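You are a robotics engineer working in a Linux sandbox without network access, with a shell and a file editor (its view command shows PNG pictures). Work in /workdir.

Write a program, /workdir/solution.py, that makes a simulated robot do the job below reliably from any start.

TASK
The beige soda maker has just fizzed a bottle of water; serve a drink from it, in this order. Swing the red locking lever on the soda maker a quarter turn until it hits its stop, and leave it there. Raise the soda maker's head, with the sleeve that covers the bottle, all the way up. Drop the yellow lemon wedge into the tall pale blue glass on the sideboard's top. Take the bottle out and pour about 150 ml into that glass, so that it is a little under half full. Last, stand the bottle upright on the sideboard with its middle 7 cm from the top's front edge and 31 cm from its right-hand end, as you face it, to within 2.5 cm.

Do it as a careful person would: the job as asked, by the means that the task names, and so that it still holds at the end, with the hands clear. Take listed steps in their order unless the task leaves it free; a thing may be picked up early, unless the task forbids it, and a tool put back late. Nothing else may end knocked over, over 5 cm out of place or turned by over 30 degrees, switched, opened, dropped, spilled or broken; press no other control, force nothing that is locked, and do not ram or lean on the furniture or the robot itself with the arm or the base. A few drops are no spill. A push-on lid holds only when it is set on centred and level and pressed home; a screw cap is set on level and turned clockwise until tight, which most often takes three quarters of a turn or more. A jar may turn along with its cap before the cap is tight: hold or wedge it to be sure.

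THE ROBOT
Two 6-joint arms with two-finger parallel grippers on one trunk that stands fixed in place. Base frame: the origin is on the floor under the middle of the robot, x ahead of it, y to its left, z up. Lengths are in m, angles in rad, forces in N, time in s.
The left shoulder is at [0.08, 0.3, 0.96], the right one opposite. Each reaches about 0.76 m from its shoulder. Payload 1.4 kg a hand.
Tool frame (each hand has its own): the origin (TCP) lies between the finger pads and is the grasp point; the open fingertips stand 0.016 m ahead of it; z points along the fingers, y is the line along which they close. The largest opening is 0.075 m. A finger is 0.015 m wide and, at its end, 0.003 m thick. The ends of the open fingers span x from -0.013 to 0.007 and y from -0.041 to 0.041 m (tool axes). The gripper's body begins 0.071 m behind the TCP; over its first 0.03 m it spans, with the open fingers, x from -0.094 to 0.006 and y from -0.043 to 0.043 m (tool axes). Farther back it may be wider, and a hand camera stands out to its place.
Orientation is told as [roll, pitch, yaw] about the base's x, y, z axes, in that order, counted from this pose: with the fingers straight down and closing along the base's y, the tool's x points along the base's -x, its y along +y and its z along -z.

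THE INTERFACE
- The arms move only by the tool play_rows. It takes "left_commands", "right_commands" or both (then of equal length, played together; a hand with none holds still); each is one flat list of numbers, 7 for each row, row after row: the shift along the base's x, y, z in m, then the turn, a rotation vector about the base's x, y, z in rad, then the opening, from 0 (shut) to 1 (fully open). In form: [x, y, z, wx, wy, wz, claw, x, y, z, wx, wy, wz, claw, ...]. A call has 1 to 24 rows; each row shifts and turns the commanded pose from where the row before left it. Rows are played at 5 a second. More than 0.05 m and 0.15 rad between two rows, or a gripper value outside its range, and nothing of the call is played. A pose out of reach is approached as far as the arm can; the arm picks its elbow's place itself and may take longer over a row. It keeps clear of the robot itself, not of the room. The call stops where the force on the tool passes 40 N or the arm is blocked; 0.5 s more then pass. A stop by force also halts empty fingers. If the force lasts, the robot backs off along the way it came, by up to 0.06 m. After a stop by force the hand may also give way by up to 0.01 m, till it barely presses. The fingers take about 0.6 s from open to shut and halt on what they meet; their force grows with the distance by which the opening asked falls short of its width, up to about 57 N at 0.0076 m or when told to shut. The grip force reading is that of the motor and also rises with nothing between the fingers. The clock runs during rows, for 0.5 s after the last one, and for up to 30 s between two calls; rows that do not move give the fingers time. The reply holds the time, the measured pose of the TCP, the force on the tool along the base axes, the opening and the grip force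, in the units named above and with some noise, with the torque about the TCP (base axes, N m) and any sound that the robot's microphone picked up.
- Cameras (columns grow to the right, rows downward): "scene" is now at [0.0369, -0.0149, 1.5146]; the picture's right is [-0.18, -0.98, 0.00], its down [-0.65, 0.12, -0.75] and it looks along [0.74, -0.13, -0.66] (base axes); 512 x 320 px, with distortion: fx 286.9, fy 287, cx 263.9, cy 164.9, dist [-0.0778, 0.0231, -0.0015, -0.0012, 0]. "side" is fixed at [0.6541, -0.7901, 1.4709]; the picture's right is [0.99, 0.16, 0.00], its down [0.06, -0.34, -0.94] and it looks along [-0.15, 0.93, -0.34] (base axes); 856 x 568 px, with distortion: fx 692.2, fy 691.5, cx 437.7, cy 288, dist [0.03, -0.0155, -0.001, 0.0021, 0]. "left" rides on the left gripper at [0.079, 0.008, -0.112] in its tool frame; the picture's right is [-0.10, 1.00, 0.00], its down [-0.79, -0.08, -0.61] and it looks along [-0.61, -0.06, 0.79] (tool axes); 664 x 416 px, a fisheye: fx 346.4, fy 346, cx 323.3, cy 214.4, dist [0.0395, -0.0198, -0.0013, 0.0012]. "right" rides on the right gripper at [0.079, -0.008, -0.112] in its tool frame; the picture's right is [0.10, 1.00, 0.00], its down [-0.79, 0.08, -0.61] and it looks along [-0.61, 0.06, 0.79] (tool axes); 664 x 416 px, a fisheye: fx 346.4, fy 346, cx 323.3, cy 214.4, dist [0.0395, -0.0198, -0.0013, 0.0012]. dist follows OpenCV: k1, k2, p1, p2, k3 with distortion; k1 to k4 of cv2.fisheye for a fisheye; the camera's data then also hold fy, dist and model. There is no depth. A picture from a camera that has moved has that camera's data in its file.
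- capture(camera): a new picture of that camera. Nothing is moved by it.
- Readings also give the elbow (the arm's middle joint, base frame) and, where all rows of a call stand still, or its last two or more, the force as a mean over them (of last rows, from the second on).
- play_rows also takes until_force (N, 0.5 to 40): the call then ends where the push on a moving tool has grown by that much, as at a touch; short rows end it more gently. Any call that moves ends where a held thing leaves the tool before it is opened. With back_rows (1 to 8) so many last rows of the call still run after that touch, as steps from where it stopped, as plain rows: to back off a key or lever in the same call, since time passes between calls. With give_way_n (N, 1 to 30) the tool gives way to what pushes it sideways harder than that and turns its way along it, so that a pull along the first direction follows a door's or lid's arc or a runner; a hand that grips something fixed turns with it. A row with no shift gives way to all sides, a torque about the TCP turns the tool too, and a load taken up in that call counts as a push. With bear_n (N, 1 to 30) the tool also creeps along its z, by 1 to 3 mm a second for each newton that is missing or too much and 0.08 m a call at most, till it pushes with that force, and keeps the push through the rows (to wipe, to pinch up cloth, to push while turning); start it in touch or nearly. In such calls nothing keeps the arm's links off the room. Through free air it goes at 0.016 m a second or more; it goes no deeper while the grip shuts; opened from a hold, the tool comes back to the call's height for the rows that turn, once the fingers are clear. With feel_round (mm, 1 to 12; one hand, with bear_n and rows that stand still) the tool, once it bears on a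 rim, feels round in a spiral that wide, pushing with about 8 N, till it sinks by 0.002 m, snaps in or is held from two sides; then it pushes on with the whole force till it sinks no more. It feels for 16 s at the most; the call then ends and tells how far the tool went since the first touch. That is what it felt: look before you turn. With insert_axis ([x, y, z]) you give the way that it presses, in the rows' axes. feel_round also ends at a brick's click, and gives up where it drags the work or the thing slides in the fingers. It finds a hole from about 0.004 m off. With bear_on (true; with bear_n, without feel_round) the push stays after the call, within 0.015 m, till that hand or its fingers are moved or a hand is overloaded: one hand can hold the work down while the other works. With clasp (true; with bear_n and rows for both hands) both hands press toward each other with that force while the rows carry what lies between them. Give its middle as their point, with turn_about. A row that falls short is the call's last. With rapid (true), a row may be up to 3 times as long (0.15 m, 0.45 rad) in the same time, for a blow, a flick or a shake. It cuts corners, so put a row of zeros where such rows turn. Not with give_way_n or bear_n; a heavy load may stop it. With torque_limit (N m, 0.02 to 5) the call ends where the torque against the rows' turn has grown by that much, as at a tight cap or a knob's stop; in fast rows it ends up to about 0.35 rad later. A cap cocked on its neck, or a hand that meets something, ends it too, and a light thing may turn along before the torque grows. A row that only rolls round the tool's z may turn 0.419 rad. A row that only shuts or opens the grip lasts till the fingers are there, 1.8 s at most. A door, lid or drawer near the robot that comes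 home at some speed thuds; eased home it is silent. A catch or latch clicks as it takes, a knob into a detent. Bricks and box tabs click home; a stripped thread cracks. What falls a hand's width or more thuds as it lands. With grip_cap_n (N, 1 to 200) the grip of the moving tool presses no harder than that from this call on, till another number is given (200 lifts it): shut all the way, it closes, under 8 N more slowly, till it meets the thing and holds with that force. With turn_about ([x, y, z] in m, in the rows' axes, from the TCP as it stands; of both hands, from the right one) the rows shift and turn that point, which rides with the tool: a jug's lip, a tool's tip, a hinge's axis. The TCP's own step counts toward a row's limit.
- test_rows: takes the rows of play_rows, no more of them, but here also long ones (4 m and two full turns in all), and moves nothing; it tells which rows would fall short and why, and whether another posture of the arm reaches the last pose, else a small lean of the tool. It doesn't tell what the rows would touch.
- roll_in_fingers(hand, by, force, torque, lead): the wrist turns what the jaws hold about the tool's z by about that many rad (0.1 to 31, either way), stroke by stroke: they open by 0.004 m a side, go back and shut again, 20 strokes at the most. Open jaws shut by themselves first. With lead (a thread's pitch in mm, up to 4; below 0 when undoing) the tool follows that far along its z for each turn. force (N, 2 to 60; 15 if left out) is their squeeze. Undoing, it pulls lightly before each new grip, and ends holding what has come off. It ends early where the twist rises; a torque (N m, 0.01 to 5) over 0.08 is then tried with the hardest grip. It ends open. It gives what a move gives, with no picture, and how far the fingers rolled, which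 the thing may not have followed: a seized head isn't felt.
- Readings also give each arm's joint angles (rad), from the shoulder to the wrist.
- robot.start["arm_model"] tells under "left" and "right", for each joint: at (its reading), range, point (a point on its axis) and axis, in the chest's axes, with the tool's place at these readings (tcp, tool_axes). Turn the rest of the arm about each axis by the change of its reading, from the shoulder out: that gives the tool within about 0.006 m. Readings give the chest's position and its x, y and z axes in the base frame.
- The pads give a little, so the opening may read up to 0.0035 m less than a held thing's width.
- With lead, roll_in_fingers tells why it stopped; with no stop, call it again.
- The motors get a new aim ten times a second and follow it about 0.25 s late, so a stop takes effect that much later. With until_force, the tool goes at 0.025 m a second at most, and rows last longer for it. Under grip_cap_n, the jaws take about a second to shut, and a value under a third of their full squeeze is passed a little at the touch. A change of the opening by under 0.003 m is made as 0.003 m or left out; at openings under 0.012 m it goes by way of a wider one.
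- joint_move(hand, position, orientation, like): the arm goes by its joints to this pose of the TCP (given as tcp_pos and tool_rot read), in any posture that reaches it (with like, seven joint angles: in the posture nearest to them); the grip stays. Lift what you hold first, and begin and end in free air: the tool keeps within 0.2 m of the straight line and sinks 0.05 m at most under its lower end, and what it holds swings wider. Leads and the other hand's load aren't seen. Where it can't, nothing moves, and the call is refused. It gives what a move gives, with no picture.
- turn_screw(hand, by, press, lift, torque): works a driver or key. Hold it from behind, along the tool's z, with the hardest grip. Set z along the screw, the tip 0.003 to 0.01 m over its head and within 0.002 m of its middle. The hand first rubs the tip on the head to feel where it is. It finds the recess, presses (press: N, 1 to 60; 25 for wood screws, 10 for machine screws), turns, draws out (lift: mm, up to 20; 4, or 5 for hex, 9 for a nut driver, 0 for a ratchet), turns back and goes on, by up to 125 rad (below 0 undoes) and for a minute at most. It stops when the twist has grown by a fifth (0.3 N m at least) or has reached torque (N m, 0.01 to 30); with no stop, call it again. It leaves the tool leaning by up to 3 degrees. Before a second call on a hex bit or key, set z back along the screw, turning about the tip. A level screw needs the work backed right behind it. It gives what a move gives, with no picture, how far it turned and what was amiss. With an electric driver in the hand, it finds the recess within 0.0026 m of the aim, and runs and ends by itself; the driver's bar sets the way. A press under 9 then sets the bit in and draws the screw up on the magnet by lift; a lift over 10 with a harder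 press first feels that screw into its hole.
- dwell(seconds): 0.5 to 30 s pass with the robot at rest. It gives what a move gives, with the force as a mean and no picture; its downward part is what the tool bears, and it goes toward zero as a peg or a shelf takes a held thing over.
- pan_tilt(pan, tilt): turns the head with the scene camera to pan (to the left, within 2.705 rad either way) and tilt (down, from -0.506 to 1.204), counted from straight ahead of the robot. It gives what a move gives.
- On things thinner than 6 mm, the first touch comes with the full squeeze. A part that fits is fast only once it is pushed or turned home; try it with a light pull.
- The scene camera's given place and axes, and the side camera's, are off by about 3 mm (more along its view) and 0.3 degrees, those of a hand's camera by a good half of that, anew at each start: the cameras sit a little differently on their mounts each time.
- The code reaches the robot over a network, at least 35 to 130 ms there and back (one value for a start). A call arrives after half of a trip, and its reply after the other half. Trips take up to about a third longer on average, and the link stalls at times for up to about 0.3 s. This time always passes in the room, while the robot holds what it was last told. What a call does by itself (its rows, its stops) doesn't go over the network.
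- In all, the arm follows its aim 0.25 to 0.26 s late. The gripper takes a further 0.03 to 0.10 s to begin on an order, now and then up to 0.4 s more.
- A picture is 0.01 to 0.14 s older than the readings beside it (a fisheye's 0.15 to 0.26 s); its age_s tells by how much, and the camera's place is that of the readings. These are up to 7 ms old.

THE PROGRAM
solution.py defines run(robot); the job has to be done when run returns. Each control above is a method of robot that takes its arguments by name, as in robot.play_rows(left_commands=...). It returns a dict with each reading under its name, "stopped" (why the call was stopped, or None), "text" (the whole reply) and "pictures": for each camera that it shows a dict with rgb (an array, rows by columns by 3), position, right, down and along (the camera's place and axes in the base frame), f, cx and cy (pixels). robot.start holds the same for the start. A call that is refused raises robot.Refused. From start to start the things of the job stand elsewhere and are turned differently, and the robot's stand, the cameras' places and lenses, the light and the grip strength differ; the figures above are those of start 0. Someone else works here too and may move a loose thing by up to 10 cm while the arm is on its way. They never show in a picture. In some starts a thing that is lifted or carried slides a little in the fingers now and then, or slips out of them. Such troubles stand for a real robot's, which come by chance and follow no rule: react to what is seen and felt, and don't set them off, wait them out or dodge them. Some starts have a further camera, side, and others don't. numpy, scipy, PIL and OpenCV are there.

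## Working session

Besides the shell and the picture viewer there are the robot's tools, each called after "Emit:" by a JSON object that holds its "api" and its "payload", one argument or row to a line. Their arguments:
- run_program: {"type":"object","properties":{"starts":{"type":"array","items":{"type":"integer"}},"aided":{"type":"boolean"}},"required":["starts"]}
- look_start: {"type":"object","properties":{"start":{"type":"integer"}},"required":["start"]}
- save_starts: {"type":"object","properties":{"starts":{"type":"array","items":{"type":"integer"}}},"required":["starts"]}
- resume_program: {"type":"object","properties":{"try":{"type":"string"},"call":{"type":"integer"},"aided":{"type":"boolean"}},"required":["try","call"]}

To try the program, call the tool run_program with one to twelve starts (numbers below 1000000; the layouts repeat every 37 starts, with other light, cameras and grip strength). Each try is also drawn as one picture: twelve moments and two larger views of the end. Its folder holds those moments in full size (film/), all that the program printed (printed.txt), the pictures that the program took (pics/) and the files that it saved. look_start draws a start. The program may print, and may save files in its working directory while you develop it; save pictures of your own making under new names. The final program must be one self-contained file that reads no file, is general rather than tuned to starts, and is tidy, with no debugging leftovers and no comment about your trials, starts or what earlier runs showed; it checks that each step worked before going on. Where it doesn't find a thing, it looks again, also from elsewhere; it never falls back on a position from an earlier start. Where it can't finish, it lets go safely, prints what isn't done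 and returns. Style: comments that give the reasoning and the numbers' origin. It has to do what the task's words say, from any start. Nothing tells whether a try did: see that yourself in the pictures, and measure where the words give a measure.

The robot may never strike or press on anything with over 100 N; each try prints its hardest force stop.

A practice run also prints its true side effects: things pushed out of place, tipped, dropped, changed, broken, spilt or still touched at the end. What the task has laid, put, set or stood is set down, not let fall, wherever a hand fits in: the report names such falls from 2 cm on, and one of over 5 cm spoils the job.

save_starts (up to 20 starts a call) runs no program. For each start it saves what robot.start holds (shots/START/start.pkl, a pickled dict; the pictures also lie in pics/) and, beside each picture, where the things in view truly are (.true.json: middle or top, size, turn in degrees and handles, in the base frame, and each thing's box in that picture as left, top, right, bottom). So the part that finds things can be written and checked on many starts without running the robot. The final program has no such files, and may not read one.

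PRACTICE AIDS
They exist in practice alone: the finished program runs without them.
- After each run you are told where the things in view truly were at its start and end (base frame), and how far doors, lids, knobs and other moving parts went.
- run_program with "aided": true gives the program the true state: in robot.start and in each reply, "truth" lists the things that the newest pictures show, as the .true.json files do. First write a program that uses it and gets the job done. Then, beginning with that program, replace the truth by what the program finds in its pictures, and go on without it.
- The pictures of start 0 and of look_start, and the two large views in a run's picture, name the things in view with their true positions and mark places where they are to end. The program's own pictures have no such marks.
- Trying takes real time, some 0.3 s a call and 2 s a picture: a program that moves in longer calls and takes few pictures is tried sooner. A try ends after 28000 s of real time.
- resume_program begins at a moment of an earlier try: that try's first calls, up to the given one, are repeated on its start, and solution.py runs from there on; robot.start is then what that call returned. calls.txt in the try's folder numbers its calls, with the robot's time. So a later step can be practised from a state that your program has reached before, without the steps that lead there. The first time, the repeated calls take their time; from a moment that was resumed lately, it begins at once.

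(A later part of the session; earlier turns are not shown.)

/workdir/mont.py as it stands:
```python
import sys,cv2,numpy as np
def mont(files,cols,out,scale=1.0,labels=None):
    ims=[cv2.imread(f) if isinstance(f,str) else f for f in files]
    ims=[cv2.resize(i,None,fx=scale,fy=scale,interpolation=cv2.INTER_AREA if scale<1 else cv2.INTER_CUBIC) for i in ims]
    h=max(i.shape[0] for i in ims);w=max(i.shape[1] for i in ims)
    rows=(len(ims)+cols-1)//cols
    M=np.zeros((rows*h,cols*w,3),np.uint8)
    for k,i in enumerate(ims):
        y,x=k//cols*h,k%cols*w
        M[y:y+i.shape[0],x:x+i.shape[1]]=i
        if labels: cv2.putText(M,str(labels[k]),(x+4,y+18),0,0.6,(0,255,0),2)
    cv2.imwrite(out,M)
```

```bash
cd /workdir; cat src/20_vision.py src/30_arm.py
```

```text
# ---------------------------------------------------------------- pictures

class View:
    """A picture with its camera. hidden marks pixels that show the robot itself."""

    def __init__(self, camera):
        self.rgb, self.f = camera["rgb"], camera["f"]
        self.eye = np.asarray(camera["position"], float)
        self.axes = np.array([camera["right"], camera["down"], camera["along"]], float)
        self.focal = np.array([self.f, camera.get("fy", self.f)])
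        self.centre = np.array([camera["cx"], camera["cy"]])
        self.fisheye = camera.get("model") == "fisheye"
        self.k = np.r_[camera.get("dist", []), np.zeros(5)]
        self.height, self.width = self.rgb.shape[:2]
        self.hidden = np.zeros((self.height, self.width), np.uint8)
        # Logarithms make the light's strength and cast drop out of all differences.
        # The channels are brightness, red against blue, and green against the two.
        r, g, b = np.moveaxis(np.log(self.rgb.astype(np.float32) + 12), 2, 0)
        self.tones = cv2.GaussianBlur(np.dstack([(r + g + b) / 3, 2 * (r - b), 2 * g - r - b]), (0, 0), 0.7)
        self._edges = None

    def _bend(self, a, b):
        k1, k2, p1, p2, k3 = self.k[:5]
        rr = a * a + b * b
        return (1 + rr * (k1 + rr * (k2 + rr * k3)), 2 * p1 * a * b + p2 * (rr + 2 * a * a),
                p1 * (rr + 2 * b * b) + 2 * p2 * a * b)

    def _swell(self, angle):
        return np.polyval([*self.k[3::-1], 1], angle * angle)

    def pixel(self, P):
        x, y, z = np.moveaxis((np.asarray(P) - self.eye) @ self.axes.T, -1, 0)
        if self.fisheye:
            r = np.hypot(x, y) + 1e-12
            angle = np.minimum(np.arctan2(r, z), 1.6)
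            u, v = np.array([x, y]) / r * angle * self._swell(angle)
        else:
            z = np.maximum(z, 0.4 * np.hypot(x, y) + 1e-6)  # the lens model holds only near the picture
            scale, du, dv = self._bend(x / z, y / z)
            u, v = x / z * scale + du, y / z * scale + dv
        return np.stack([u, v], -1) * self.focal + self.centre

    def ray(self, pixels):
        u, v = np.moveaxis((np.asarray(pixels, float) - self.centre) / self.focal, -1, 0)
        if self.fisheye:
            angle = r = np.hypot(u, v) + 1e-12
            for _ in range(10):
                angle = r / self._swell(angle)
            d = [u / r * np.sin(angle), v / r * np.sin(angle), np.cos(angle)]
        else:
            a, b = u, v
            for _ in range(20):
                scale, du, dv = self._bend(a, b)
                a, b = (u - du) / scale, (v - dv) / scale
            d = [a, b, np.ones_like(a)]
        return unit(np.stack(d, -1) @ self.axes)

    def on_level(self, pixels, z):
        d = self.ray(pixels)
        return self.eye + d * (z - self.eye[2]) / d[..., 2:]

    def correct(self, shift, twist):
        """Move the camera to where it was found to be."""
        self.eye, self.axes = self.eye + shift, self.axes @ twist.T

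    def sample(self, pixels, image=None):
        q = np.asarray(pixels, np.float32)
        return cv2.remap(self.tones if image is None else image, q[..., 0], q[..., 1], cv2.INTER_LINEAR,
                         borderMode=cv2.BORDER_REPLICATE)

    def shows(self, pixels, margin=3):
        u, v = np.moveaxis(np.round(pixels).astype(int), -1, 0)
        inside = (u >= margin) & (u < self.width - margin) & (v >= margin) & (v < self.height - margin)
        return inside & (self.hidden[np.clip(v, 0, self.height - 1), np.clip(u, 0, self.width - 1)] == 0)

    def rim(self, solid):
        """Indices of the corners on a convex solid's outline."""
        d = solid - self.eye
        w = unit(unit(d).mean(0))
        u = unit(np.cross(w, [0.01, 0.02, 1.0]))
        flat = np.stack([d @ u, d @ np.cross(w, u)], 1) / np.maximum(d @ w, 1e-3)[:, None]
        return ConvexHull(flat, qhull_options="QJ").vertices

    def cover(self, solid, grow=0):
        """Mask of the pixels that a convex solid covers."""
        corners = solid[self.rim(solid)]
        loop = np.linspace(corners, np.roll(corners, -1, 0), 8, endpoint=False, axis=1).reshape(-1, 3)
        mask = np.zeros_like(self.hidden)
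        cv2.fillPoly(mask, [np.round(self.pixel(loop)).astype(np.int32)], 1)
        return cv2.dilate(mask, np.ones((2 * grow + 1,) * 2, np.uint8))

    def edges(self):
        """Twelve maps, one per direction, of how clear an edge across that direction is (0 to 1)."""
        if self._edges is None:
            soft = cv2.GaussianBlur(self.tones, (0, 0), 0.8)
            gx, gy = cv2.Sobel(soft, -1, 1, 0) / 8, cv2.Sobel(soft, -1, 0, 1) / 8
            size = [np.linalg.norm(gx * np.float32(np.cos(t)) + gy * np.float32(np.sin(t)), axis=2)
                    for t in np.arange(12) * np.pi / 12]
            lead = [np.maximum(size[k] - 1.5 * size[k - 6], 0) * (self.hidden == 0) for k in range(12)]
            self._edges = np.array([cv2.GaussianBlur(e / (e + 0.03), (0, 0), 1.2) for e in lead])
        return self._edges

    def blobs(self, mask, least):
        """The pixels (u, v) of each patch of the mask, largest first."""
        count, labels, stats, _ = cv2.connectedComponentsWithStats((mask & (self.hidden == 0)).astype(np.uint8))
        order = sorted((k for k in range(1, count) if stats[k, 4] >= least), key=lambda k: -stats[k, 4])
        return [np.argwhere(labels == k)[:, ::-1] for k in order]


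# ---------------------------------------------------------------- fitting shapes to a picture's edges
# A shape is a function from a few numbers (place, turn, ...) to named convex solids. Those whose
# name begins with "clear" hide nothing.

def rounded_box(a, b, z, corner=0.0, edge=0.0):
    """Corners of a box over the ranges a, b, z; corner rounds its upright edges, edge its level ones."""
    steps = [(edge - edge * np.cos(t), edge - edge * np.sin(t)) for t in (deg([0, 45, 90]) if edge else [0])]
    middles = [(a[1] - corner, b[1] - corner), (a[0] + corner, b[1] - corner),
               (a[0] + corner, b[0] + corner), (a[1] - corner, b[0] + corner)]
    return np.array([[ma + (corner - inset) * np.cos(t), mb + (corner - inset) * np.sin(t), level]
                     for rise, inset in steps for level in (z[0] + rise, z[1] - rise)
                     for k, (ma, mb) in enumerate(middles)
                     for t in deg(90 * k + np.linspace(0, 90, 5 if corner else 1))])


def lathe(*profile):
    """Corners of a round solid from (radius, height) pairs."""
    t = np.arange(32) * np.pi / 16
    return np.concatenate([np.stack([r * np.cos(t), r * np.sin(t), z + 0 * t], 1) for r, z in profile])


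def behind(solid, eye, P):
    """Which points the solid hides from the eye. It counts 1.5 mm smaller, so as not to hide its own skin."""
    planes = ConvexHull(solid).equations
    near, far = (Q @ planes[:, :3].T + planes[:, 3] + 0.0015 for Q in (eye, P))
    t = near / (near - far + 1e-12)
    enters, leaves = np.where((near > 0) & (far < 0), t, 0).max(1), np.where((near < 0) & (far > 0), t, 1).min(1)
    return (enters < leaves) & ~((near > 0) & (far > 0)).any(1)


class Outline:
    """Points along the visible outlines of solids, which can be followed as the solids move."""

    def __init__(self, view, solids, spacing):
        self.view, rows, first = view, [], 0
        for k, solid in enumerate(solids.values()):
            i = view.rim(solid)
            j, d = np.roll(i, -1), solid - view.eye
            length = np.linalg.norm(unit(d[j]) - unit(d[i]), axis=1) * view.f
            ends = np.r_[0, np.cumsum(length)]
            s = np.arange(spacing / 2, ends[-1], spacing)
            e = np.searchsorted(ends, s) - 1
            t, far = (s - ends[e]) / length[e], np.linalg.norm(d, axis=1)
            t = t * far[i[e]] / (t * far[i[e]] + (1 - t) * far[j[e]])
            rows.append([i[e] + first, j[e] + first, t, np.full(len(t), k)])
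            first += len(solid)
        self.i, self.j, self.t, part = (np.concatenate(column) for column in zip(*rows))
        P = self.points(solids)
        keep = view.shows(view.pixel(P)) & ((P - view.eye) @ view.axes[2] > 0.02)
        for k, (name, solid) in enumerate(solids.items()):
            if not name.startswith("clear"):
                others = keep & (part != k)
                keep[others] = ~behind(solid, view.eye, P[others])
        self.i, self.j, self.t = self.i[keep], self.j[keep], self.t[keep]
        self.names = np.array(list(solids))[part[keep]]
        self.pixels = view.pixel(P[keep])
        self.tangents = unit(view.pixel(self.points(solids, 1e-3)) - self.pixels)
        self.normals = self.tangents @ [[0, 1], [-1, 0]]

    def points(self, solids, further=0.0):
        V = np.concatenate(list(solids.values()))
        return V[self.i] + (self.t[:, None] + further) * (V[self.j] - V[self.i])

    def slopes(self, shape, x, spread):
        """The points' pixels at x, and how far they move for one spread of each number."""
        at = [self.view.pixel(self.points(shape(x + 0.01 * dx))) for dx in np.vstack([0 * spread, np.diag(spread)])]
        return at[0], 100 * (np.stack(at[1:], 2) - at[0][..., None])

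    def steps(self, reach):
        """Along each point's normal: the offsets of the picture's edges, and their clearness (0 to 1)."""
        s = np.arange(-reach - 1, reach + 1.01, 0.5)
        across = self.pixels[:, None] + s[:, None] * self.normals[:, None]
        tones = np.mean([self.view.sample(across + a * self.tangents[:, None]) for a in (-1.5, 0, 1.5)], 0)
        g = np.linalg.norm(tones[:, 2:] - tones[:, :-2], axis=2)
        a, b, c = g[:, :-2], g[:, 1:-1], g[:, 2:]
        offsets = s[2:-2] + 0.25 * np.clip((c - a) / np.maximum(2 * b - a - c, 1e-6), -1, 1)
        return offsets, np.where((b >= a) & (b > c), b * b / (b * b + 0.04 ** 2), 0)


class Fit:
    """The numbers x found, how well each outline point lies on an edge (0 to 1), and x's uncertainty."""

    def __init__(self, x, hits=np.zeros(0), names=np.zeros(0, str), error=None):
        self.x, self.hits, self.names, self.error = x, hits, names, error
        self.score = float(hits.mean()) if len(hits) else 0.0

    def part(self, name):
        hits = self.hits[self.names == name]
        return float(hits.mean()) if len(hits) >= 4 else 0.0


def settle(view, shape, x, guess, spread, widths=(3.0, 1.8, 1.1), spacing=3.0):
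    """Pull the outline onto the edges near it, in ever narrower bands (px); guess +- spread is the prior."""
    for width in widths:
        line = Outline(view, shape(x), spacing)
        if len(line.pixels) < 10:
            return Fit(x)
        A = np.einsum("ij,ijk->ik", line.normals, line.slopes(shape, x, spread)[1])
        offsets, clearness = line.steps(int(3 * width) + 2)
        z = np.zeros(len(x))
        for _ in range(6):
            pull = clearness * np.exp(-0.5 * ((offsets - (A @ z)[:, None]) / width) ** 2)
            total = pull.sum(1)
            # Neighbouring points err alike, so four of them count as one.
            weight = total / (total + 0.25) / (4 * width ** 2)
            H = A.T @ (A * weight[:, None]) + np.eye(len(x))
            z = np.linalg.solve(H, A.T @ (weight * (pull * offsets).sum(1) / (total + 1e-9)) + (guess - x) / spread)
        x = x + z * spread
    return Fit(x, pull.max(1), line.names, np.sqrt(np.diag(np.linalg.inv(H))) * spread)


def seek(view, shape, guess, spread, reach, scales=(0.94, 1.0, 1.06), rolls=(-0.05, 0.0, 0.05), tries=3):
    """Slide the outline over the picture by up to reach px, then settle it from the best places."""
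    line = Outline(view, shape(guess), 6.0)
    if len(line.pixels) < 8:
        return Fit(guess)
    pad = reach + 40
    maps = np.pad(view.edges(), ((0, 0), (pad, pad), (pad, pad)))
    kinds = np.round(np.arctan2(line.normals[:, 1], line.normals[:, 0]) * 12 / np.pi).astype(int) % 12
    middle, places = line.pixels.mean(0), []
    for scale, roll in itertools.product(scales, rolls):
        q = middle + (line.pixels - middle) @ (scale * about(2, roll)[:2, :2]).T
        cells = np.clip(np.round(q).astype(int), -39, [view.width + 38, view.height + 38]) + pad
        match = sum(maps[k, v - reach:v + reach + 1:2, u - reach:u + reach + 1:2] for k, (u, v) in zip(kinds, cells))
        for v, u in np.argwhere((match == maximum_filter(match, 5)) & (match > 0.8 * match.max())):
            places.append((match[v, u], q + [2 * u - reach, 2 * v - reach]))
    tried, fits = [], [Fit(guess)]
    for _, q in sorted(places, key=lambda place: -place[0]):
        if len(tried) < tries and all(np.abs(q - other).max() > 5 for other in tried):
            tried.append(q)
            x = guess
            for _ in range(2):
                pixels, A = line.slopes(shape, x, spread)
                A, miss = A.reshape(-1, len(x)) / 12, (q - pixels).ravel() / 12
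                x = x + spread * np.linalg.solve(A.T @ A + np.eye(len(x)), A.T @ miss + (guess - x) / spread)
            fits.append(settle(view, shape, x, guess, spread))
    return max(fits, key=lambda fit: fit.score)


def as_seen(solids, eye, x):
    """The solids as they appear if the camera is off by the shift x[:3] and the turn x[3:6]."""
    R = turn(x[3:6])
    return {name: eye + (solid - eye - x[:3]) @ R for name, solid in solids.items()}


# ---------------------------------------------------------------- one arm

class Arm:
    """Moves one hand. Poses are true ones: the motors' readings, put right by what the camera found."""

    def __init__(self, robot, readings, side):
        self.robot, self.readings, self.side = robot, readings, side
        self.shift, self.twist = np.zeros(3), np.eye(3)  # from the pose as read to the true one
        self.told = self.read()                          # the pose that the robot last was told
        self.goal = self.told                            # the pose that it is meant to read
        self.opening = min(1.0, self.gap() / FULL_GAP)
        self.load = np.zeros((0, 4))                     # balls that fill what the hand carries

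    def value(self, name):
        return self.readings[f"{self.side}_{name}"]

    def gap(self):
        return float(self.value("finger_gap"))

    def read(self):
        R = Rotation.from_euler("xyz", self.value("tool_rot")).as_matrix() @ FINGERS_DOWN
        return np.array(self.value("tcp_pos"), float), R

    def true(self, pose):
        return pose[0] + self.shift, self.twist @ pose[1]

    def pose(self):
        return self.true(self.read())

    def as_read(self, poses):
        return [(p - self.shift, self.twist.T @ R) for p, R in poses]

    def joints(self):
        return joints_for(self.side, [self.read()])[0][0]

    def balls(self, gap=None):
        return np.vstack([hand_balls(self.side, self.gap() if gap is None else gap), self.load])

    def rate(self, poses, blocks, balls):
        """Least spare reach and least clearance over these poses."""
        spare = joints_for(self.side, self.as_read(poses))[1].min()
        return spare, clearance(self.side, joints_for(self.side, poses)[0], balls, blocks).min()

    def play(self, rows, **options):
        """Play rows of (shift, turn); False if they were cut short."""
        for first in range(0, len(rows), 24):
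            flat = [float(v) for row in rows[first:first + 24] for v in (*row, self.opening)]
            reply = self.robot.play_rows(**{f"{self.side}_commands": flat}, **options)
            self.readings.update(reply)
            if reply["stopped"] or any("out of reach" in name for name in reply):
                self.told = self.goal = self.read()
                return False
        return True

    def follow(self, poses, speed=0.12, rest=0, lead=False, **options):
        """Go through the poses at about that speed (m/s), then wait rest rows.

        The soft joints stop some millimetres short. With lead, the extra push that trim() added is kept."""
        poses = self.as_read(poses)
        extra = (self.told[0] - self.goal[0], self.told[1] @ self.goal[1].T) if lead else (0.0, np.eye(3))
        step, angle = speed / 5, min(0.14, speed * 1.2)
        fine = along([self.told] + [(p + extra[0], extra[1] @ R) for p, R in poses], step / 6, angle / 6)
        rows, last = [], self.told
        for k, (p, R) in enumerate(fine[1:], 2):
            d, w = p - last[0], turn_of(R @ last[1].T)
            if k == len(fine) or np.linalg.norm(d) > 0.83 * step or np.linalg.norm(w) > 0.83 * angle:
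                rows.append([*d, *w])
                last = (p, R)
        self.told, self.goal = last, poses[-1]
        return self.play(rows + [[0.0] * 6] * rest, **options)

    def trim(self, within=0.0015, times=4):
        """In free air, push on against the joints' friction till the hand reads its goal."""
        for _ in range(times):
            p, R = self.read()
            d, w = self.goal[0] - p, turn_of(self.goal[1] @ R.T)
            if np.linalg.norm(d) < within and np.linalg.norm(w) < 12 * within:
                return
            d, w = d * min(0.8, 0.01 / np.linalg.norm(d)), w * min(0.6, 0.05 / (np.linalg.norm(w) + 1e-9))
            if joints_for(self.side, [(self.told[0] + d, turn(w) @ self.told[1])])[1][0] < 0.001:
                return
            self.told = (self.told[0] + d, turn(w) @ self.told[1])
            self.play([[*d, *w]])

    def set_gap(self, gap, **options):
        self.opening = float(np.clip(gap / FULL_GAP, 0, 1))
        self.play([[0.0] * 6] * 3, **options)

    def way_to(self, pose, blocks, wanted=0.03):
        """Poses of a clear way from here to that pose, or None."""
        (start, goal), balls = joints_for(self.side, [self.true(self.goal), pose])[0], self.balls()
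        if joints_for(self.side, self.as_read([pose]))[1][0] < 0.001:
            return None
        way = find_way(start, goal, lambda Q: clearance(self.side, Q, balls, blocks), wanted)
        if way is None:
            return None
        Q = np.concatenate([joint_line(a, b, 0.02)[1:] for a, b in zip(way, way[1:])])
        return list(zip(*links_at(self.side, Q)[:2]))[:-1] + [pose]

    def travel(self, pose, blocks, speed=0.15, rest=2):
        way = self.way_to(pose, blocks) or self.way_to(pose, blocks, 0.015)
        if way is None:
            raise Trouble(f"the {self.side} hand has no clear way")
        if not self.follow(way, speed, rest):
            raise Trouble(f"the {self.side} hand was stopped on its way")

    def look(self):
        """A picture from this hand, with its own fingers masked. The hand has to be at rest."""
        reply = self.robot.capture(camera=self.side)
        self.readings.update(reply)
        view, (p, R) = View(reply["pictures"][self.side]), self.read()
        body = rounded_box((-0.094, 0.008), (-0.043, 0.043), (-0.16, -0.066))
        for solid in (finger_points(self.gap(), 1), finger_points(self.gap(), -1), body):
            view.hidden |= view.cover(p + solid @ R.T, 6)
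        view.correct(self.shift + (self.twist - np.eye(3)) @ (view.eye - p), self.twist)
        return view

    def learn(self, view, x):
        """Take over that the camera of this view was off by the shift x[:3] and the turn x[3:6]."""
        R = turn(x[3:6])
        self.shift = self.shift + x[:3] + (R - np.eye(3)) @ (self.pose()[0] - view.eye)
        self.twist = R @ self.twist
        view.correct(x[:3], R)
```

```bash
cd /workdir; cat dev/exp_common.py dev/e1.py dev/rec.py dev/show.py build.sh; ls src
```

```text
import sys;sys.path[:0]=['/workdir','/workdir/dev']
from rec import Rec
from geo import frame
def setup(robot):
    global rec,arms,maker,rd
    rec=Rec(robot);rd=dict(robot.start);arms={s:Arm(rec,rd,s) for s in SIDE}
    cap('scene')
    T=rec.T;c=T['soda maker catch'];h=T['soda maker head'];d=np.array(c['pivot'][:2])-h['handles'][0][:2]
    yaw=np.arctan2(d[1],d[0])-np.arctan2(-0.058,0.114)
    if abs(wrap(4*yaw+np.pi)%np.pi)<0.04 or abs(wrap(4*yaw+np.pi)%np.pi)>np.pi-0.04: yaw=deg(45*round(np.degrees(yaw)/45))
    o=np.array(c['pivot'])-about(2,yaw)@PIVOT
    maker=Maker(o[0],o[1],yaw);maker.lever=deg(c['now']);maker.lift=0.135-h['now']
def cap(c,tag=None):
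    if tag is not None: rec.tag=tag
    r=rec.capture(camera=c);rd.update(r);return r
def state(a,tag=''):
    p,R=a.read();T=rec.T
    rec.say(tag,a.side,'at',maker.local(a.pose()[0]),'err',((p-a.goal[0])*1000).round(1),np.degrees(turn_of(R@a.goal[1].T)).round(1),'F',a.value('force'),'T',a.value('ft_torque'),'gap',a.gap(),a.value('grasp_force'),'| lever',T['soda maker catch']['now'],'piv',T['soda maker catch']['pivot'],'head',T['soda maker head']['now'])
def fix(a,tag='',bottle=True):
    rec.tag=tag;v=a.look();D=maker.solids(bottle=bottle)
    f=seek(v,lambda x:as_seen(D,v.eye,x),np.zeros(6),np.r_[[0.008]*3,[0.05]*3],44)
    if f.score>0.55: a.learn(v,f.x)
    rec.say('fix',tag,round(f.score,2),len(f.hits),'shift',(a.shift*1000).round(1),'twist',np.degrees(turn_of(a.twist)).round(1),'+-',f.error is not None and (f.error*1000).round(1))
def world(bottle=True):
    g=rec.T['tall glass']['centre']
    B=maker.body_blocks()+maker.head_blocks()+maker.lever_blocks()+[post(g,0.036,TOP,0.99),block(maker.place([0.04,0.6,0]),maker.yaw,0.25,1.0,0,TOP),block(maker.place([0.17,0.67,0]),maker.yaw,0.2,0.5,0,1.25)]
    return B+(bottle_blocks(maker.place([0,0,BASE_TOP])) if bottle else [])
def push_poses(R,gap,sign,r,ths,z=0.003):
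    piv=maker.place(PIVOT)+z*UP;tip=finger_points(gap,sign,[0.016]);out=[]
    if gap==0: tip=np.r_[tip,finger_points(gap,-sign,[0.016])]
    V=tip@R.T
    for th in ths:
        u=heading(maker.yaw+th-np.pi/2);n=np.cross(UP,u)*np.sign(r)
        w=np.exp(V@n/0.001);v=(w@V)/w.sum();v[2]=V[:,2].mean()
        out.append((piv+r*u-0.004*n-v,R))
    return out
def run(robot):
    setup(robot);a=arms['right'];fix(a,'pre')
    R=aim(maker.yaw+deg(31),0,deg(90))
    tipv=R@[0.006,0,0.016];piv=maker.place(PIVOT)
    c=piv+0.024*heading(maker.yaw-deg(13))-0.005*heading(maker.yaw+deg(77))-tipv
    n=heading(maker.yaw+deg(85))
    a.follow([(c-0.008*n-0.02*R[:,2],R),(c-0.008*n,R)],0.04,1);a.trim();state(a,'near');fix(a,'near')
    for k in range(0,41,5):
        a.follow([(c+k*0.001*n,R)],0.03,lead=True);cap('scene',f'k{k}');state(a,f'k{k}');rec.say(rec.T['soda bottle'])
    a.follow([(c-0.01*n,R),(c-0.01*n-0.06*R[:,2],R)],0.05,2);cap('scene','after');state(a,'after');maker.lever=deg(90);fix(a,'after')
    # head
    R=aim(maker.yaw+deg(15),0,deg(90));a.follow([(c-0.13*R[:,2],R)]);a.set_gap(0.075)
    sign=-np.sign(R[2,1]);tipv=R@[-0.003,sign*0.0375,0.016]
    tip=maker.place([-0.056,0,TAB_UNDERSIDE-0.008])
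    a.travel((tip-tipv-0.06*R[:,2],R),world());fix(a,'tab')
    a.follow([(tip-tipv,R)],0.05,1);a.trim();state(a,'under')
    for dz in (0.008,0.015,0.025,0.035,0.05,0.08,0.11,0.14,0.15,0.16,0.17,0.18,0.19):
        ok=a.follow([(tip-tipv+dz*UP,R)],0.04,lead=True);cap('scene',f'dz{dz*1000:.0f}');state(a,f'dz{dz}')
        if not ok: break
    fix(a,'top');cap('side')
    a.follow([(tip-tipv+0.13*UP,R),(tip-tipv+0.13*UP-0.08*R[:,2],R)],0.05,3);cap('right','up');state(a,'up')
# development only: logs calls and keeps pictures with the truth
import pickle,time,sys
import numpy as np
np.set_printoptions(precision=4,suppress=True,linewidth=200)
class Rec:
    def __init__(s,robot):
        s._r=robot;s.start=robot.start;s.Refused=robot.Refused;s.n=0;s.calls=0;s.f=open('log.txt','w');s.last=dict(robot.start);s.tag=''
        s.T={t['name']:t for t in robot.start.get('truth',[])};s.raw=open('raw.txt','w')
    def say(s,*a): print(f"[{s.calls} {s.last.get('time_s',0):.0f}s]",*a,file=s.f,flush=True)
    def __getattr__(s,name):
        f=getattr(s._r,name)
        def call(**kw):
            r=f(**kw);s.calls+=1;s.last.update(r)
            for t in r.get('truth',[]): s.T[t['name']]=t
            print(s.calls,name,{k:(len(v)//7 if k.endswith('commands') else v) for k,v in kw.items()},r['text'].replace('\n',' | '),file=s.raw,flush=True)
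            extra=[l for l in r['text'].split('\n') if not l.startswith(('left_','right_','chest','head','time_s','left joints','right joints','stops so far','taken'))]
            if extra and name!='test_rows': s.say('   !!',extra)
            if name=='capture':
                c=kw['camera'];s.n+=1
                pickle.dump({'cam':r['pictures'][c],'read':{k:v for k,v in s.last.items() if k not in('pictures','truth')},'T':dict(s.T),'name':c,'tag':s.tag,'call':s.calls},open(f'cap{s.n:02d}_{c}_{s.tag}.pkl','wb'))
            return r
        return call
import sys,glob,pickle
sys.path[:0]=['/workdir','/workdir/dev']
from mont import *
from geo import *
def show(files,cols=3,scale=0.8,out='/workdir/v/a.png'):
    ims=[];L=[]
    for f in files:
        c=pickle.load(open(f,'rb'));im=c['cam']['rgb'][:,:,::-1].copy()
        if c['name'] in('left','right'): im=im[::-1,::-1].copy()
        if im.shape[1]!=664: im=cv2.resize(im,(664,int(664*im.shape[0]/im.shape[1])))
        ims.append(im);L.append(f.split('/')[-1][3:-4])
    mont(ims,cols,out,scale,L)
if __name__=='__main__':
    d=glob.glob(f'/workdir/runs/{sys.argv[1]}*')[0];fs=sorted(glob.glob(d+'/cap*.pkl'))
    if len(sys.argv)>2 and sys.argv[2]!='all': fs=[f for f in fs if int(f.split('/')[-1][3:].split('_')[0]) in eval(sys.argv[2]+',')] 
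    show(fs,int(sys.argv[3]) if len(sys.argv)>3 else 3,float(sys.argv[4]) if len(sys.argv)>4 else 0.8)
#!/bin/bash
# build.sh exp.py : library + experiment ; build.sh : the final program
cd /workdir
if [ -n "$1" ]; then cat $(ls src/[0-8]*.py) "$1" > solution.py; else cat src/*.py > solution.py; fi
cat $(ls src/[0-8]*.py) > dev/lib.py
python3 -m py_compile solution.py && echo built
10_geom.py
20_vision.py
25_things.py
30_arm.py
```

```bash
cd /workdir; ls runs/006_start23 runs/006_start23/film; sed -n 18,30p runs/006_start23/raw.txt | cut -c1-900; python3 dev/show.py 006 "2,3,8,9,12,13,14,15" 3 0.8
```

```text
runs/006_start23:
calls.txt
cap01_scene_.pkl
cap02_right_pre.pkl
cap03_right_near.pkl
cap04_scene_k0.pkl
cap05_scene_k5.pkl
cap06_scene_k10.pkl
cap07_scene_k15.pkl
cap08_scene_k20.pkl
cap09_scene_k25.pkl
cap10_scene_k30.pkl
cap11_scene_k35.pkl
cap12_scene_k40.pkl
cap13_scene_after.pkl
cap14_right_after.pkl
cap15_right_tab.pkl
cap16_scene_dz8.pkl
cap17_scene_dz15.pkl
cap18_scene_dz25.pkl
cap19_scene_dz35.pkl
cap20_scene_dz50.pkl
cap21_scene_dz80.pkl
cap22_right_top.pkl
cap23_side_top.pkl
cap24_right_up.pkl
film
film.png
log.txt
pics
printed.txt
raw.txt
solution.py

runs/006_start23/film:
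00_0s.png
01_12s.png
02_29s.png
03_35s.png
04_45s.png
05_47s.png
06_50s.png
07_53s.png
08_67s.png
09_69s.png
10_74s.png
11_81s.png
18 capture {'camera': 'scene'} taken
19 play_rows {'right_commands': 1} time_s: 48.5 | left_tcp_pos: [0.3005, 0.3003, 1.0605] | left_tool_rot: [0.002, -1.274, 0.0] | left_force: [0.8, -1.2, 0.6] | left_ft_torque: [-0.04, 0.03, 0.02] | left_finger_gap: 0.075 | left_grasp_force: 0.0 | left_joint angles: [-0.002, -1.079, 0.0, 2.532, 0.414, 1.571, 0.0] | left_elbow: [-0.153, 0.3, 1.0852] | right_tcp_pos: [0.7176, -0.0433, 1.2064] | right_tool_rot: [1.634, 0.025, -1.033] | right_force: [-15.1, -4.7, -5.5] | right_ft_torque: [0.09, -0.1, -0.12] | right_finger_gap: 0.0 | right_grasp_force: 43.4 | right_joint angles: [0.244, 1.025, 0.0, 0.41, 0.07, 1.279, 1.614] | right_elbow: [0.2979, -0.241, 1.097] | right joints allow a turn about the tool's z of: [0.349, 0.0] | chest position: [0.0001, 0.0001, 0.96] | chest axes: [[1.0, 0.0, 0.0], [0.0, 1.0, 0.0], [0.0, 0.0, 1.0]] | head pan, tilt: [-0.291, 0.803]
20 capture {'camera': 'scene'} taken
21 play_rows {'right_commands': 1} time_s: 49.5 | left_tcp_pos: [0.3004, 0.3003, 1.0606] | left_tool_rot: [0.002, -1.274, -0.002] | left_force: [-0.6, 0.0, -0.4] | left_ft_torque: [-0.04, 0.02, 0.01] | left_finger_gap: 0.075 | left_grasp_force: 0.1 | left_joint angles: [0.0, -1.079, 0.0, 2.532, 0.414, 1.571, 0.0] | left_elbow: [-0.153, 0.3, 1.0852] | right_tcp_pos: [0.7255, -0.0414, 1.1781] | right_tool_rot: [1.587, 0.046, -1.037] | right_force: [9.0, 2.5, 1.1] | right_ft_torque: [0.04, 0.05, -0.03] | right_finger_gap: 0.0 | right_grasp_force: 0.1 | right_joint angles: [0.244, 1.047, 0.0, 0.442, 0.066, 1.281, 1.621] | right_elbow: [0.3011, -0.2398, 1.092] | right joints allow a turn about the tool's z of: [0.349, -0.175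] | chest position: [0.0001, 0.0001, 0.96] | chest axes: [[1.0, 0.0, 0.0], [0.0, 1.0, 0.0], [0.0, 0.0, 1.0]] | head pan, tilt: [-0.291, 0.803] | stops so far: 1, the harde
22 capture {'camera': 'scene'} taken
23 play_rows {'right_commands': 7} time_s: 51.3 | left_tcp_pos: [0.3004, 0.3004, 1.0605] | left_tool_rot: [0.002, -1.274, 0.0] | left_force: [-0.1, -0.8, 0.7] | left_ft_torque: [-0.03, 0.0, 0.02] | left_finger_gap: 0.075 | left_grasp_force: 0.0 | left_joint angles: [-0.002, -1.079, 0.0, 2.532, 0.414, 1.571, 0.0] | left_elbow: [-0.153, 0.3, 1.0852] | right_tcp_pos: [0.7232, -0.0391, 1.1821] | right_tool_rot: [1.581, 0.045, -1.033] | right_force: [9.0, 2.0, 0.5] | right_ft_torque: [-0.01, 0.1, -0.01] | right_finger_gap: 0.0 | right_grasp_force: 0.0 | right_joint angles: [0.25, 1.049, 0.0, 0.415, 0.094, 1.283, 1.62] | right_elbow: [0.301, -0.239, 1.092] | right joints allow a turn about the tool's z of: [0.349, -0.175] | chest position: [0.0001, 0.0001, 0.96] | chest axes: [[1.0, 0.0, 0.0], [0.0, 1.0, 0.0], [0.0, 0.0, 1.0]] | head pan, tilt: [-0.291, 0.803] | stops so far: 2, the hardest at
24 capture {'camera': 'scene'} taken
25 play_rows {'right_commands': 6} time_s: 52.8 | left_tcp_pos: [0.3004, 0.3004, 1.0605] | left_tool_rot: [0.002, -1.274, 0.0] | left_force: [0.7, -0.6, 0.1] | left_ft_torque: [-0.02, -0.01, 0.03] | left_finger_gap: 0.075 | left_grasp_force: 0.2 | left_joint angles: [-0.002, -1.079, 0.0, 2.532, 0.414, 1.571, 0.0] | left_elbow: [-0.153, 0.3, 1.0852] | right_tcp_pos: [0.716, -0.0406, 1.2081] | right_tool_rot: [1.63, 0.038, -1.035] | right_force: [-15.6, -4.1, -6.3] | right_ft_torque: [0.03, -0.07, -0.06] | right_finger_gap: 0.0 | right_grasp_force: 0.1 | right_joint angles: [0.251, 1.018, 0.0, 0.414, 0.079, 1.288, 1.627] | right_elbow: [0.2971, -0.2389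, 1.0991] | right joints allow a turn about the tool's z of: [0.349, 0.0] | chest position: [0.0001, 0.0001, 0.96] | chest axes: [[1.0, 0.0001, 0.0], [-0.0001, 1.0, 0.0], [0.0, 0.0, 1.0]] | head pan, tilt: [-0.291, 0.803] | stops so far: 3, t
26 capture {'camera': 'scene'} taken
27 play_rows {'right_commands': 11} time_s: 55.8 | left_tcp_pos: [0.3004, 0.3005, 1.0606] | left_tool_rot: [0.002, -1.274, 0.0] | left_force: [0.3, -1.7, -0.1] | left_mean force: [-0.26, -1.25, -0.41] | left_ft_torque: [-0.02, -0.01, 0.03] | left_finger_gap: 0.075 | left_grasp_force: 0.0 | left_joint angles: [-0.002, -1.079, 0.0, 2.532, 0.414, 1.571, 0.0] | left_elbow: [-0.153, 0.3, 1.0852] | right_tcp_pos: [0.661, -0.0961, 1.2049] | right_tool_rot: [1.621, 0.014, -0.995] | right_force: [8.1, 2.5, 3.9] | right_mean force: [8.23, 1.92, 3.29] | right_ft_torque: [-0.04, 0.05, -0.03] | right_finger_gap: 0.0 | right_grasp_force: 0.1 | right_joint angles: [0.157, 0.585, 0.0, 1.18, -0.248, 1.154, 1.607] | right_elbow: [0.2241, -0.274, 1.18] | right joints allow a turn about the tool's z of: [0.349, -3.665] | chest position: [0.0001, 0.0001, 0.96] | chest axes: [[1.0, 0.0, 0.0], [0.0, 1.0, 0.0],
28 capture {'camera': 'scene'} taken
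29 capture {'camera': 'right'} taken
30 play_rows {'right_commands': 4} time_s: 58.0 | left_tcp_pos: [0.3004, 0.3005, 1.0606] | left_tool_rot: [0.002, -1.274, 0.0] | left_force: [-1.0, -2.0, -0.6] | left_ft_torque: [0.01, -0.01, 0.02] | left_finger_gap: 0.075 | left_grasp_force: 0.1 | left_joint angles: [-0.002, -1.079, 0.0, 2.532, 0.414, 1.571, 0.0] | left_elbow: [-0.153, 0.3, 1.0852] | right_tcp_pos: [0.5891, -0.0942, 1.1975] | right_tool_rot: [1.595, 0.035, -1.269] | right_force: [4.9, 0.8, 1.6] | right_ft_torque: [0.0, 0.06, 0.0] | right_finger_gap: 0.0 | right_grasp_force: 0.0 | right_joint angles: [0.291, 0.211, 0.0, 1.709, -0.374, 1.56, 1.606] | right_elbow: [0.132, -0.2781, 1.2182] | right joints allow a turn about the tool's z of: [0.349, -3.491] | chest position: [0.0001, 0.0001, 0.96] | chest axes: [[1.0, 0.0, 0.0], [0.0, 1.0, 0.0], [0.0, 0.0, 1.0]] | head pan, tilt: [-0.291, 0.803] | stops so far: 3, the hardest
```

View /workdir/v/a.png

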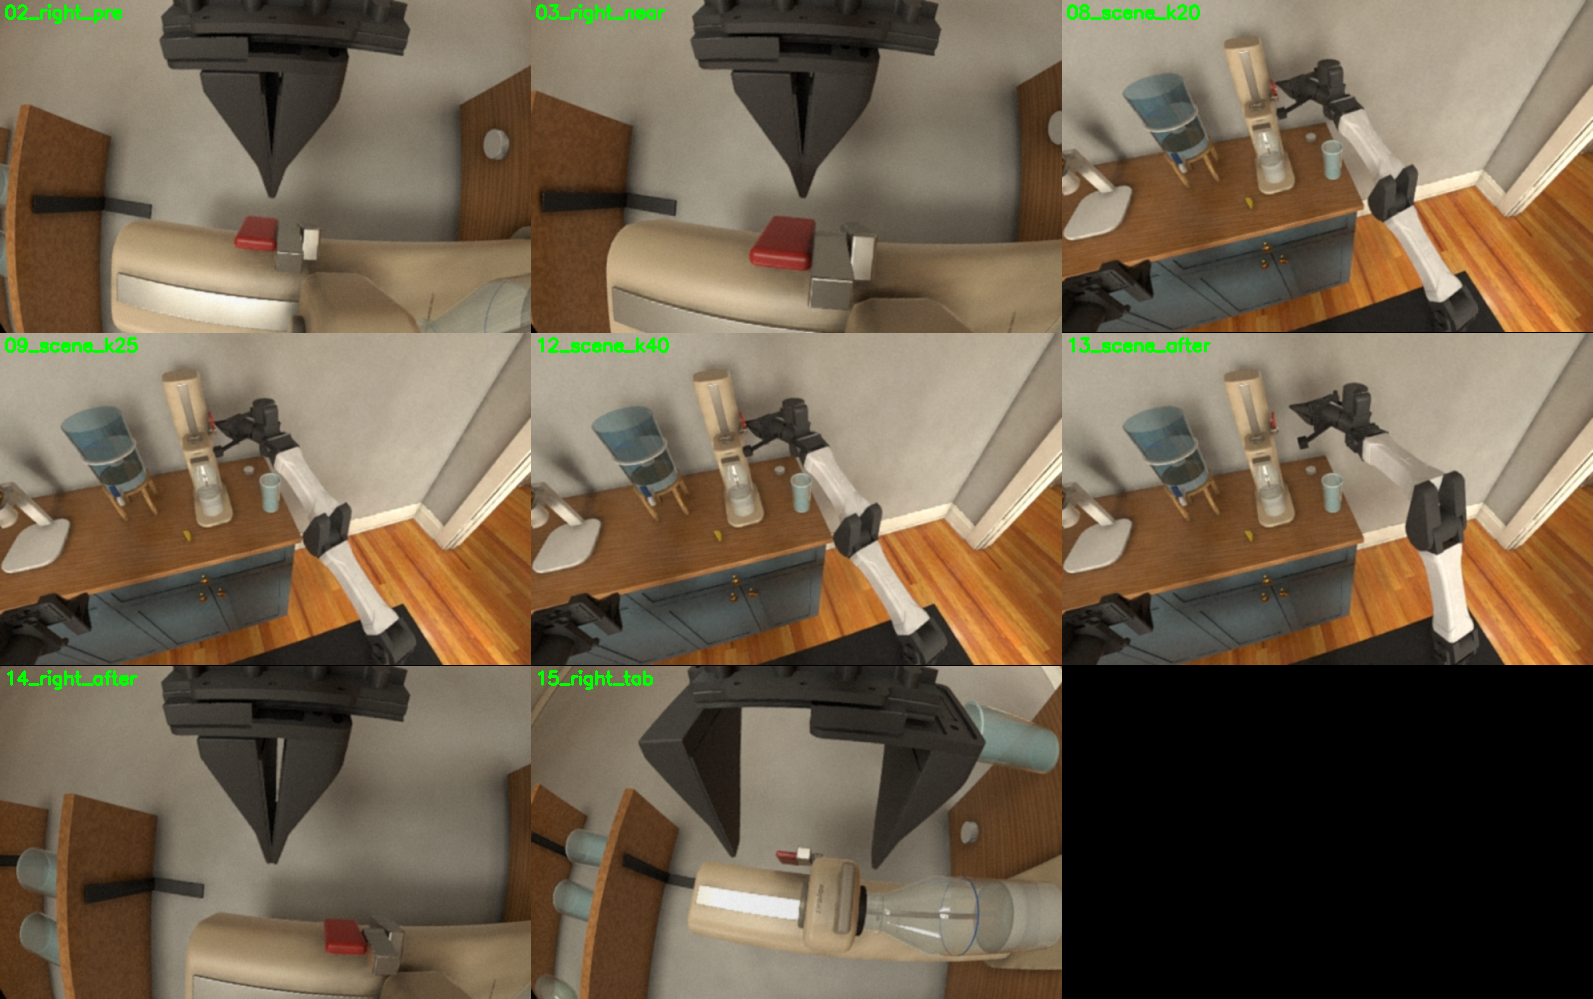

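```bash
cd /workdir; sed -n 36,62p runs/006_start23/calls.txt | cut -c1-160; cat dev/lever_search.py; cat geo.py | head -60; cat runs/006_start23/printed.txt | tail -20
```

```text
36 35.1 s capture
37 35.2 s capture
38 35.4 s capture
39 35.5 s capture
40 38.5 s play_rows
41 39.4 s play_rows
42 40.2 s play_rows
43 41.1 s play_rows
44 41.9 s play_rows
45 42.0 s capture
46 43.5 s play_rows
47 43.6 s capture
48 44.5 s play_rows
49 44.6 s capture
50 45.5 s play_rows
51 45.6 s capture
52 46.5 s play_rows
53 46.6 s capture
54 47.5 s play_rows
55 47.6 s capture
56 48.5 s play_rows
57 48.6 s capture
58 49.5 s play_rows
59 49.6 s capture
60 51.3 s play_rows
61 51.4 s capture
62 52.8 s play_rows
import sys;sys.path[:0]=['/workdir','/workdir/dev']
exec(open('/workdir/src/10_geom.py').read())
from geo import load,frame
def maker_blocks(O,yaw):
    M=about(2,yaw);W=lambda a,b:O+M@[a,b,0]
    return [block(W(0.1075,0),yaw,0.05,0.05,0.86,1.3,0.028),block(W(0.003,0),yaw,0.053,0.04,1.104,1.156,0.025),post(W(0.005,0),0.022,1.15,1.163),
      block(W(-0.06,0),yaw,0.015,0.025,1.122,1.133),post(O,0.04,0.87,1.06),post(O,0.025,1.06,1.11),block(W(0.075,-0.055),yaw,0.032,0.014,1.14,1.153)]
def flag_blocks(O,yaw,th):
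    M=about(2,yaw);piv=O+M@[0.05,-0.058,0];u=M@about(2,th)@[0,-1,0]
    return [block(piv+0.006*u,yaw+th,0.004,0.024,1.173,1.197)],[block(piv-0.017*u,yaw+th,0.005,0.023,1.156,1.168)]
def push(O,yaw,R,gap,sign,r,ths):
    M=about(2,yaw);piv=O+M@[0.05,-0.058,1.188];tip=finger_points(gap,sign,[0.016]);out=[]
    if gap==0: tip=np.r_[tip,finger_points(gap,-sign,[0.016])]
    V=tip@R.T
    for th in ths:
        u=M@about(2,th)@[0,-1,0];n=np.cross(UP,u)*np.sign(r)
        w=np.exp(V@n/0.001);v=(w@V)/w.sum();v[2]=V[:,2].mean()
        out.append((piv+r*u-0.004*n-v,R))
    return out
def best(side,O,yaw,r,ths):
    res=[];B=maker_blocks(O,yaw);az0=bearing(side,O+about(2,yaw)@[0.05,-0.058,0])
    for da in deg(np.arange(-40,41,10)):
      for pitch in deg([-20,-10,0,10,20]):
        for roll in deg([-90,-45,0,45,90]):
          for gap,sign in ((0,1),(0.075,1),(0.075,-1)):
            R=aim(az0+da,pitch,roll);ps=push(O,yaw,R,gap,sign,r,ths);Q,sp=joints_for(side,ps)
            if sp.min()<0.006: continue
            hb=hand_balls(side,gap);c=clearance(side,Q,hb,B).min()
            if c<0: continue
            far=hb[hb[:,2]<0]
            for (p,R),th in zip(ps,ths):
                f,l=flag_blocks(O,yaw,th);P=p+far[:,:3]@R.T
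                c=min(c,(distance_to(f,P)-far[:,3]).min()+0.004,(distance_to(l,P)-far[:,3]).min()+0.004)
            res.append((min(c,sp.min()),c,sp.min(),round(np.degrees(az0+da-yaw)),round(np.degrees(pitch)),round(np.degrees(roll)),gap,sign))
    res.sort(reverse=True)
    return [tuple(round(x*1000) for x in r[:3])+r[3:] for r in res[:2]]
for i in (0,2,5,11,13,14,22,1,10,25,20):
    s,T=load(i);O,M,yaw=frame(T)
    for side in SIDE:
        a=best(side,O,yaw,0.021,deg([0,30,60,90]));b=best(side,O,yaw,0.021,deg([0,30,55]));c=best(side,O,yaw,-0.012,deg([45,70,90]))
        if a or b or c: print(i,side,'A',a,'| A55',b[:1],'| B',c)
import numpy as np,cv2,pickle,json,glob
def proj(cam,P):
    P=np.atleast_2d(np.asarray(P,float))
    d=P-np.asarray(cam['position'])
    x=d@np.asarray(cam['right']);y=d@np.asarray(cam['down']);z=d@np.asarray(cam['along'])
    k=cam['dist']
    if cam['model']=='fisheye':
        r=np.hypot(x,y)+1e-12;th=np.arctan2(r,z);t2=th*th
        td=th*(1+t2*(k[0]+t2*(k[1]+t2*(k[2]+t2*k[3]))))
        u,v=x/r*td,y/r*td
    else:
        a,b=x/z,y/z;r2=a*a+b*b
        s=1+r2*(k[0]+r2*(k[1]+r2*k[4]))
        u=a*s+2*k[2]*a*b+k[3]*(r2+2*a*a);v=b*s+k[2]*(r2+2*b*b)+2*k[3]*a*b
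    return np.stack([cam['f']*u+cam['cx'],cam['fy']*v+cam['cy']],-1)
def ray(cam,uv):
    uv=np.atleast_2d(np.asarray(uv,float))
    u=(uv[:,0]-cam['cx'])/cam['f'];v=(uv[:,1]-cam['cy'])/cam['fy'];k=cam['dist']
    if cam['model']=='fisheye':
        td=np.hypot(u,v)+1e-12;th=td.copy()
        for _ in range(12):
            t2=th*th;th=td/(1+t2*(k[0]+t2*(k[1]+t2*(k[2]+t2*k[3]))))
        d=np.stack([u/td*np.sin(th),v/td*np.sin(th),np.cos(th)],-1)
    else:
        a,b=u.copy(),v.copy()
        for _ in range(20):
            r2=a*a+b*b;s=1+r2*(k[0]+r2*(k[1]+r2*k[4]))
            a,b=(u-2*k[2]*a*b-k[3]*(r2+2*a*a))/s,(v-k[2]*(r2+2*b*b)-2*k[3]*a*b)/s
        d=np.stack([a,b,np.ones_like(a)],-1)
    D=d@np.array([cam['right'],cam['down'],cam['along']])
    return D/np.linalg.norm(D,axis=1,keepdims=True)
def load(i):
    s=pickle.load(open(f'/workdir/shots/{i}/start.pkl','rb'));T={}
    for f in glob.glob(f'/workdir/shots/{i}/pics/*.true.json'):
        for t in json.load(open(f))['things']: T[t['name']]=t
    return s,T
def frame(T):
    # maker frame: origin under the bottle on the floor, a = toward the back, b = to the left
    B=np.array(T['soda bottle']['centre']);C=np.array(T['soda maker catch']['pivot'])
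    d=C[:2]-B[:2];ang=np.arctan2(d[1],d[0])-np.arctan2(-0.058,0.05)
    ang=np.radians(45*round(np.degrees(ang)/45))
    R=np.array([[np.cos(ang),-np.sin(ang),0],[np.sin(ang),np.cos(ang),0],[0,0,1]])
    return np.array([B[0],B[1],0]),R,ang
def rect(cam,O,U,V,ur,vr,res):
    us=np.arange(ur[0],ur[1],res);vs=np.arange(vr[1],vr[0],-res)
    uu,vv=np.meshgrid(us,vs)
    P=np.asarray(O)+uu[...,None]*np.asarray(U)+vv[...,None]*np.asarray(V)
    p=proj(cam,P.reshape(-1,3)).reshape(*uu.shape,2).astype(np.float32)
    return cv2.remap(cam['rgb'][:,:,::-1].copy(),p[...,0],p[...,1],cv2.INTER_CUBIC)
def grid(im,ur,vr,res,step=0.01,lab=2):
    im=im.copy();ov=im.copy()
    for k in range(int(np.ceil(ur[0]/step)),int(ur[1]/step)+1):
        x=int(round((k*step-ur[0])/res));cv2.line(ov,(x,0),(x,im.shape[0]),(0,255,0) if k%lab==0 else (0,160,160),1)
        if k%lab==0: cv2.putText(im,f'{k*step*1000:.0f}',(x+1,10),0,0.35,(0,255,255),1);cv2.putText(ov,f'{k*step*1000:.0f}',(x+1,10),0,0.35,(0,255,255),1)
    for k in range(int(np.ceil(vr[0]/step)),int(vr[1]/step)+1):
        y=int(round((vr[1]-k*step)/res));cv2.line(ov,(0,y),(im.shape[1],y),(0,255,0) if k%lab==0 else (0,160,160),1)
        if k%lab==0: cv2.putText(im,f'{k*step*1000:.0f}',(1,y-1),0,0.35,(0,255,255),1);cv2.putText(ov,f'{k*step*1000:.0f}',(1,y-1),0,0.35,(0,255,255),1)
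    return cv2.addWeighted(im,0.75,ov,0.25,0)
```

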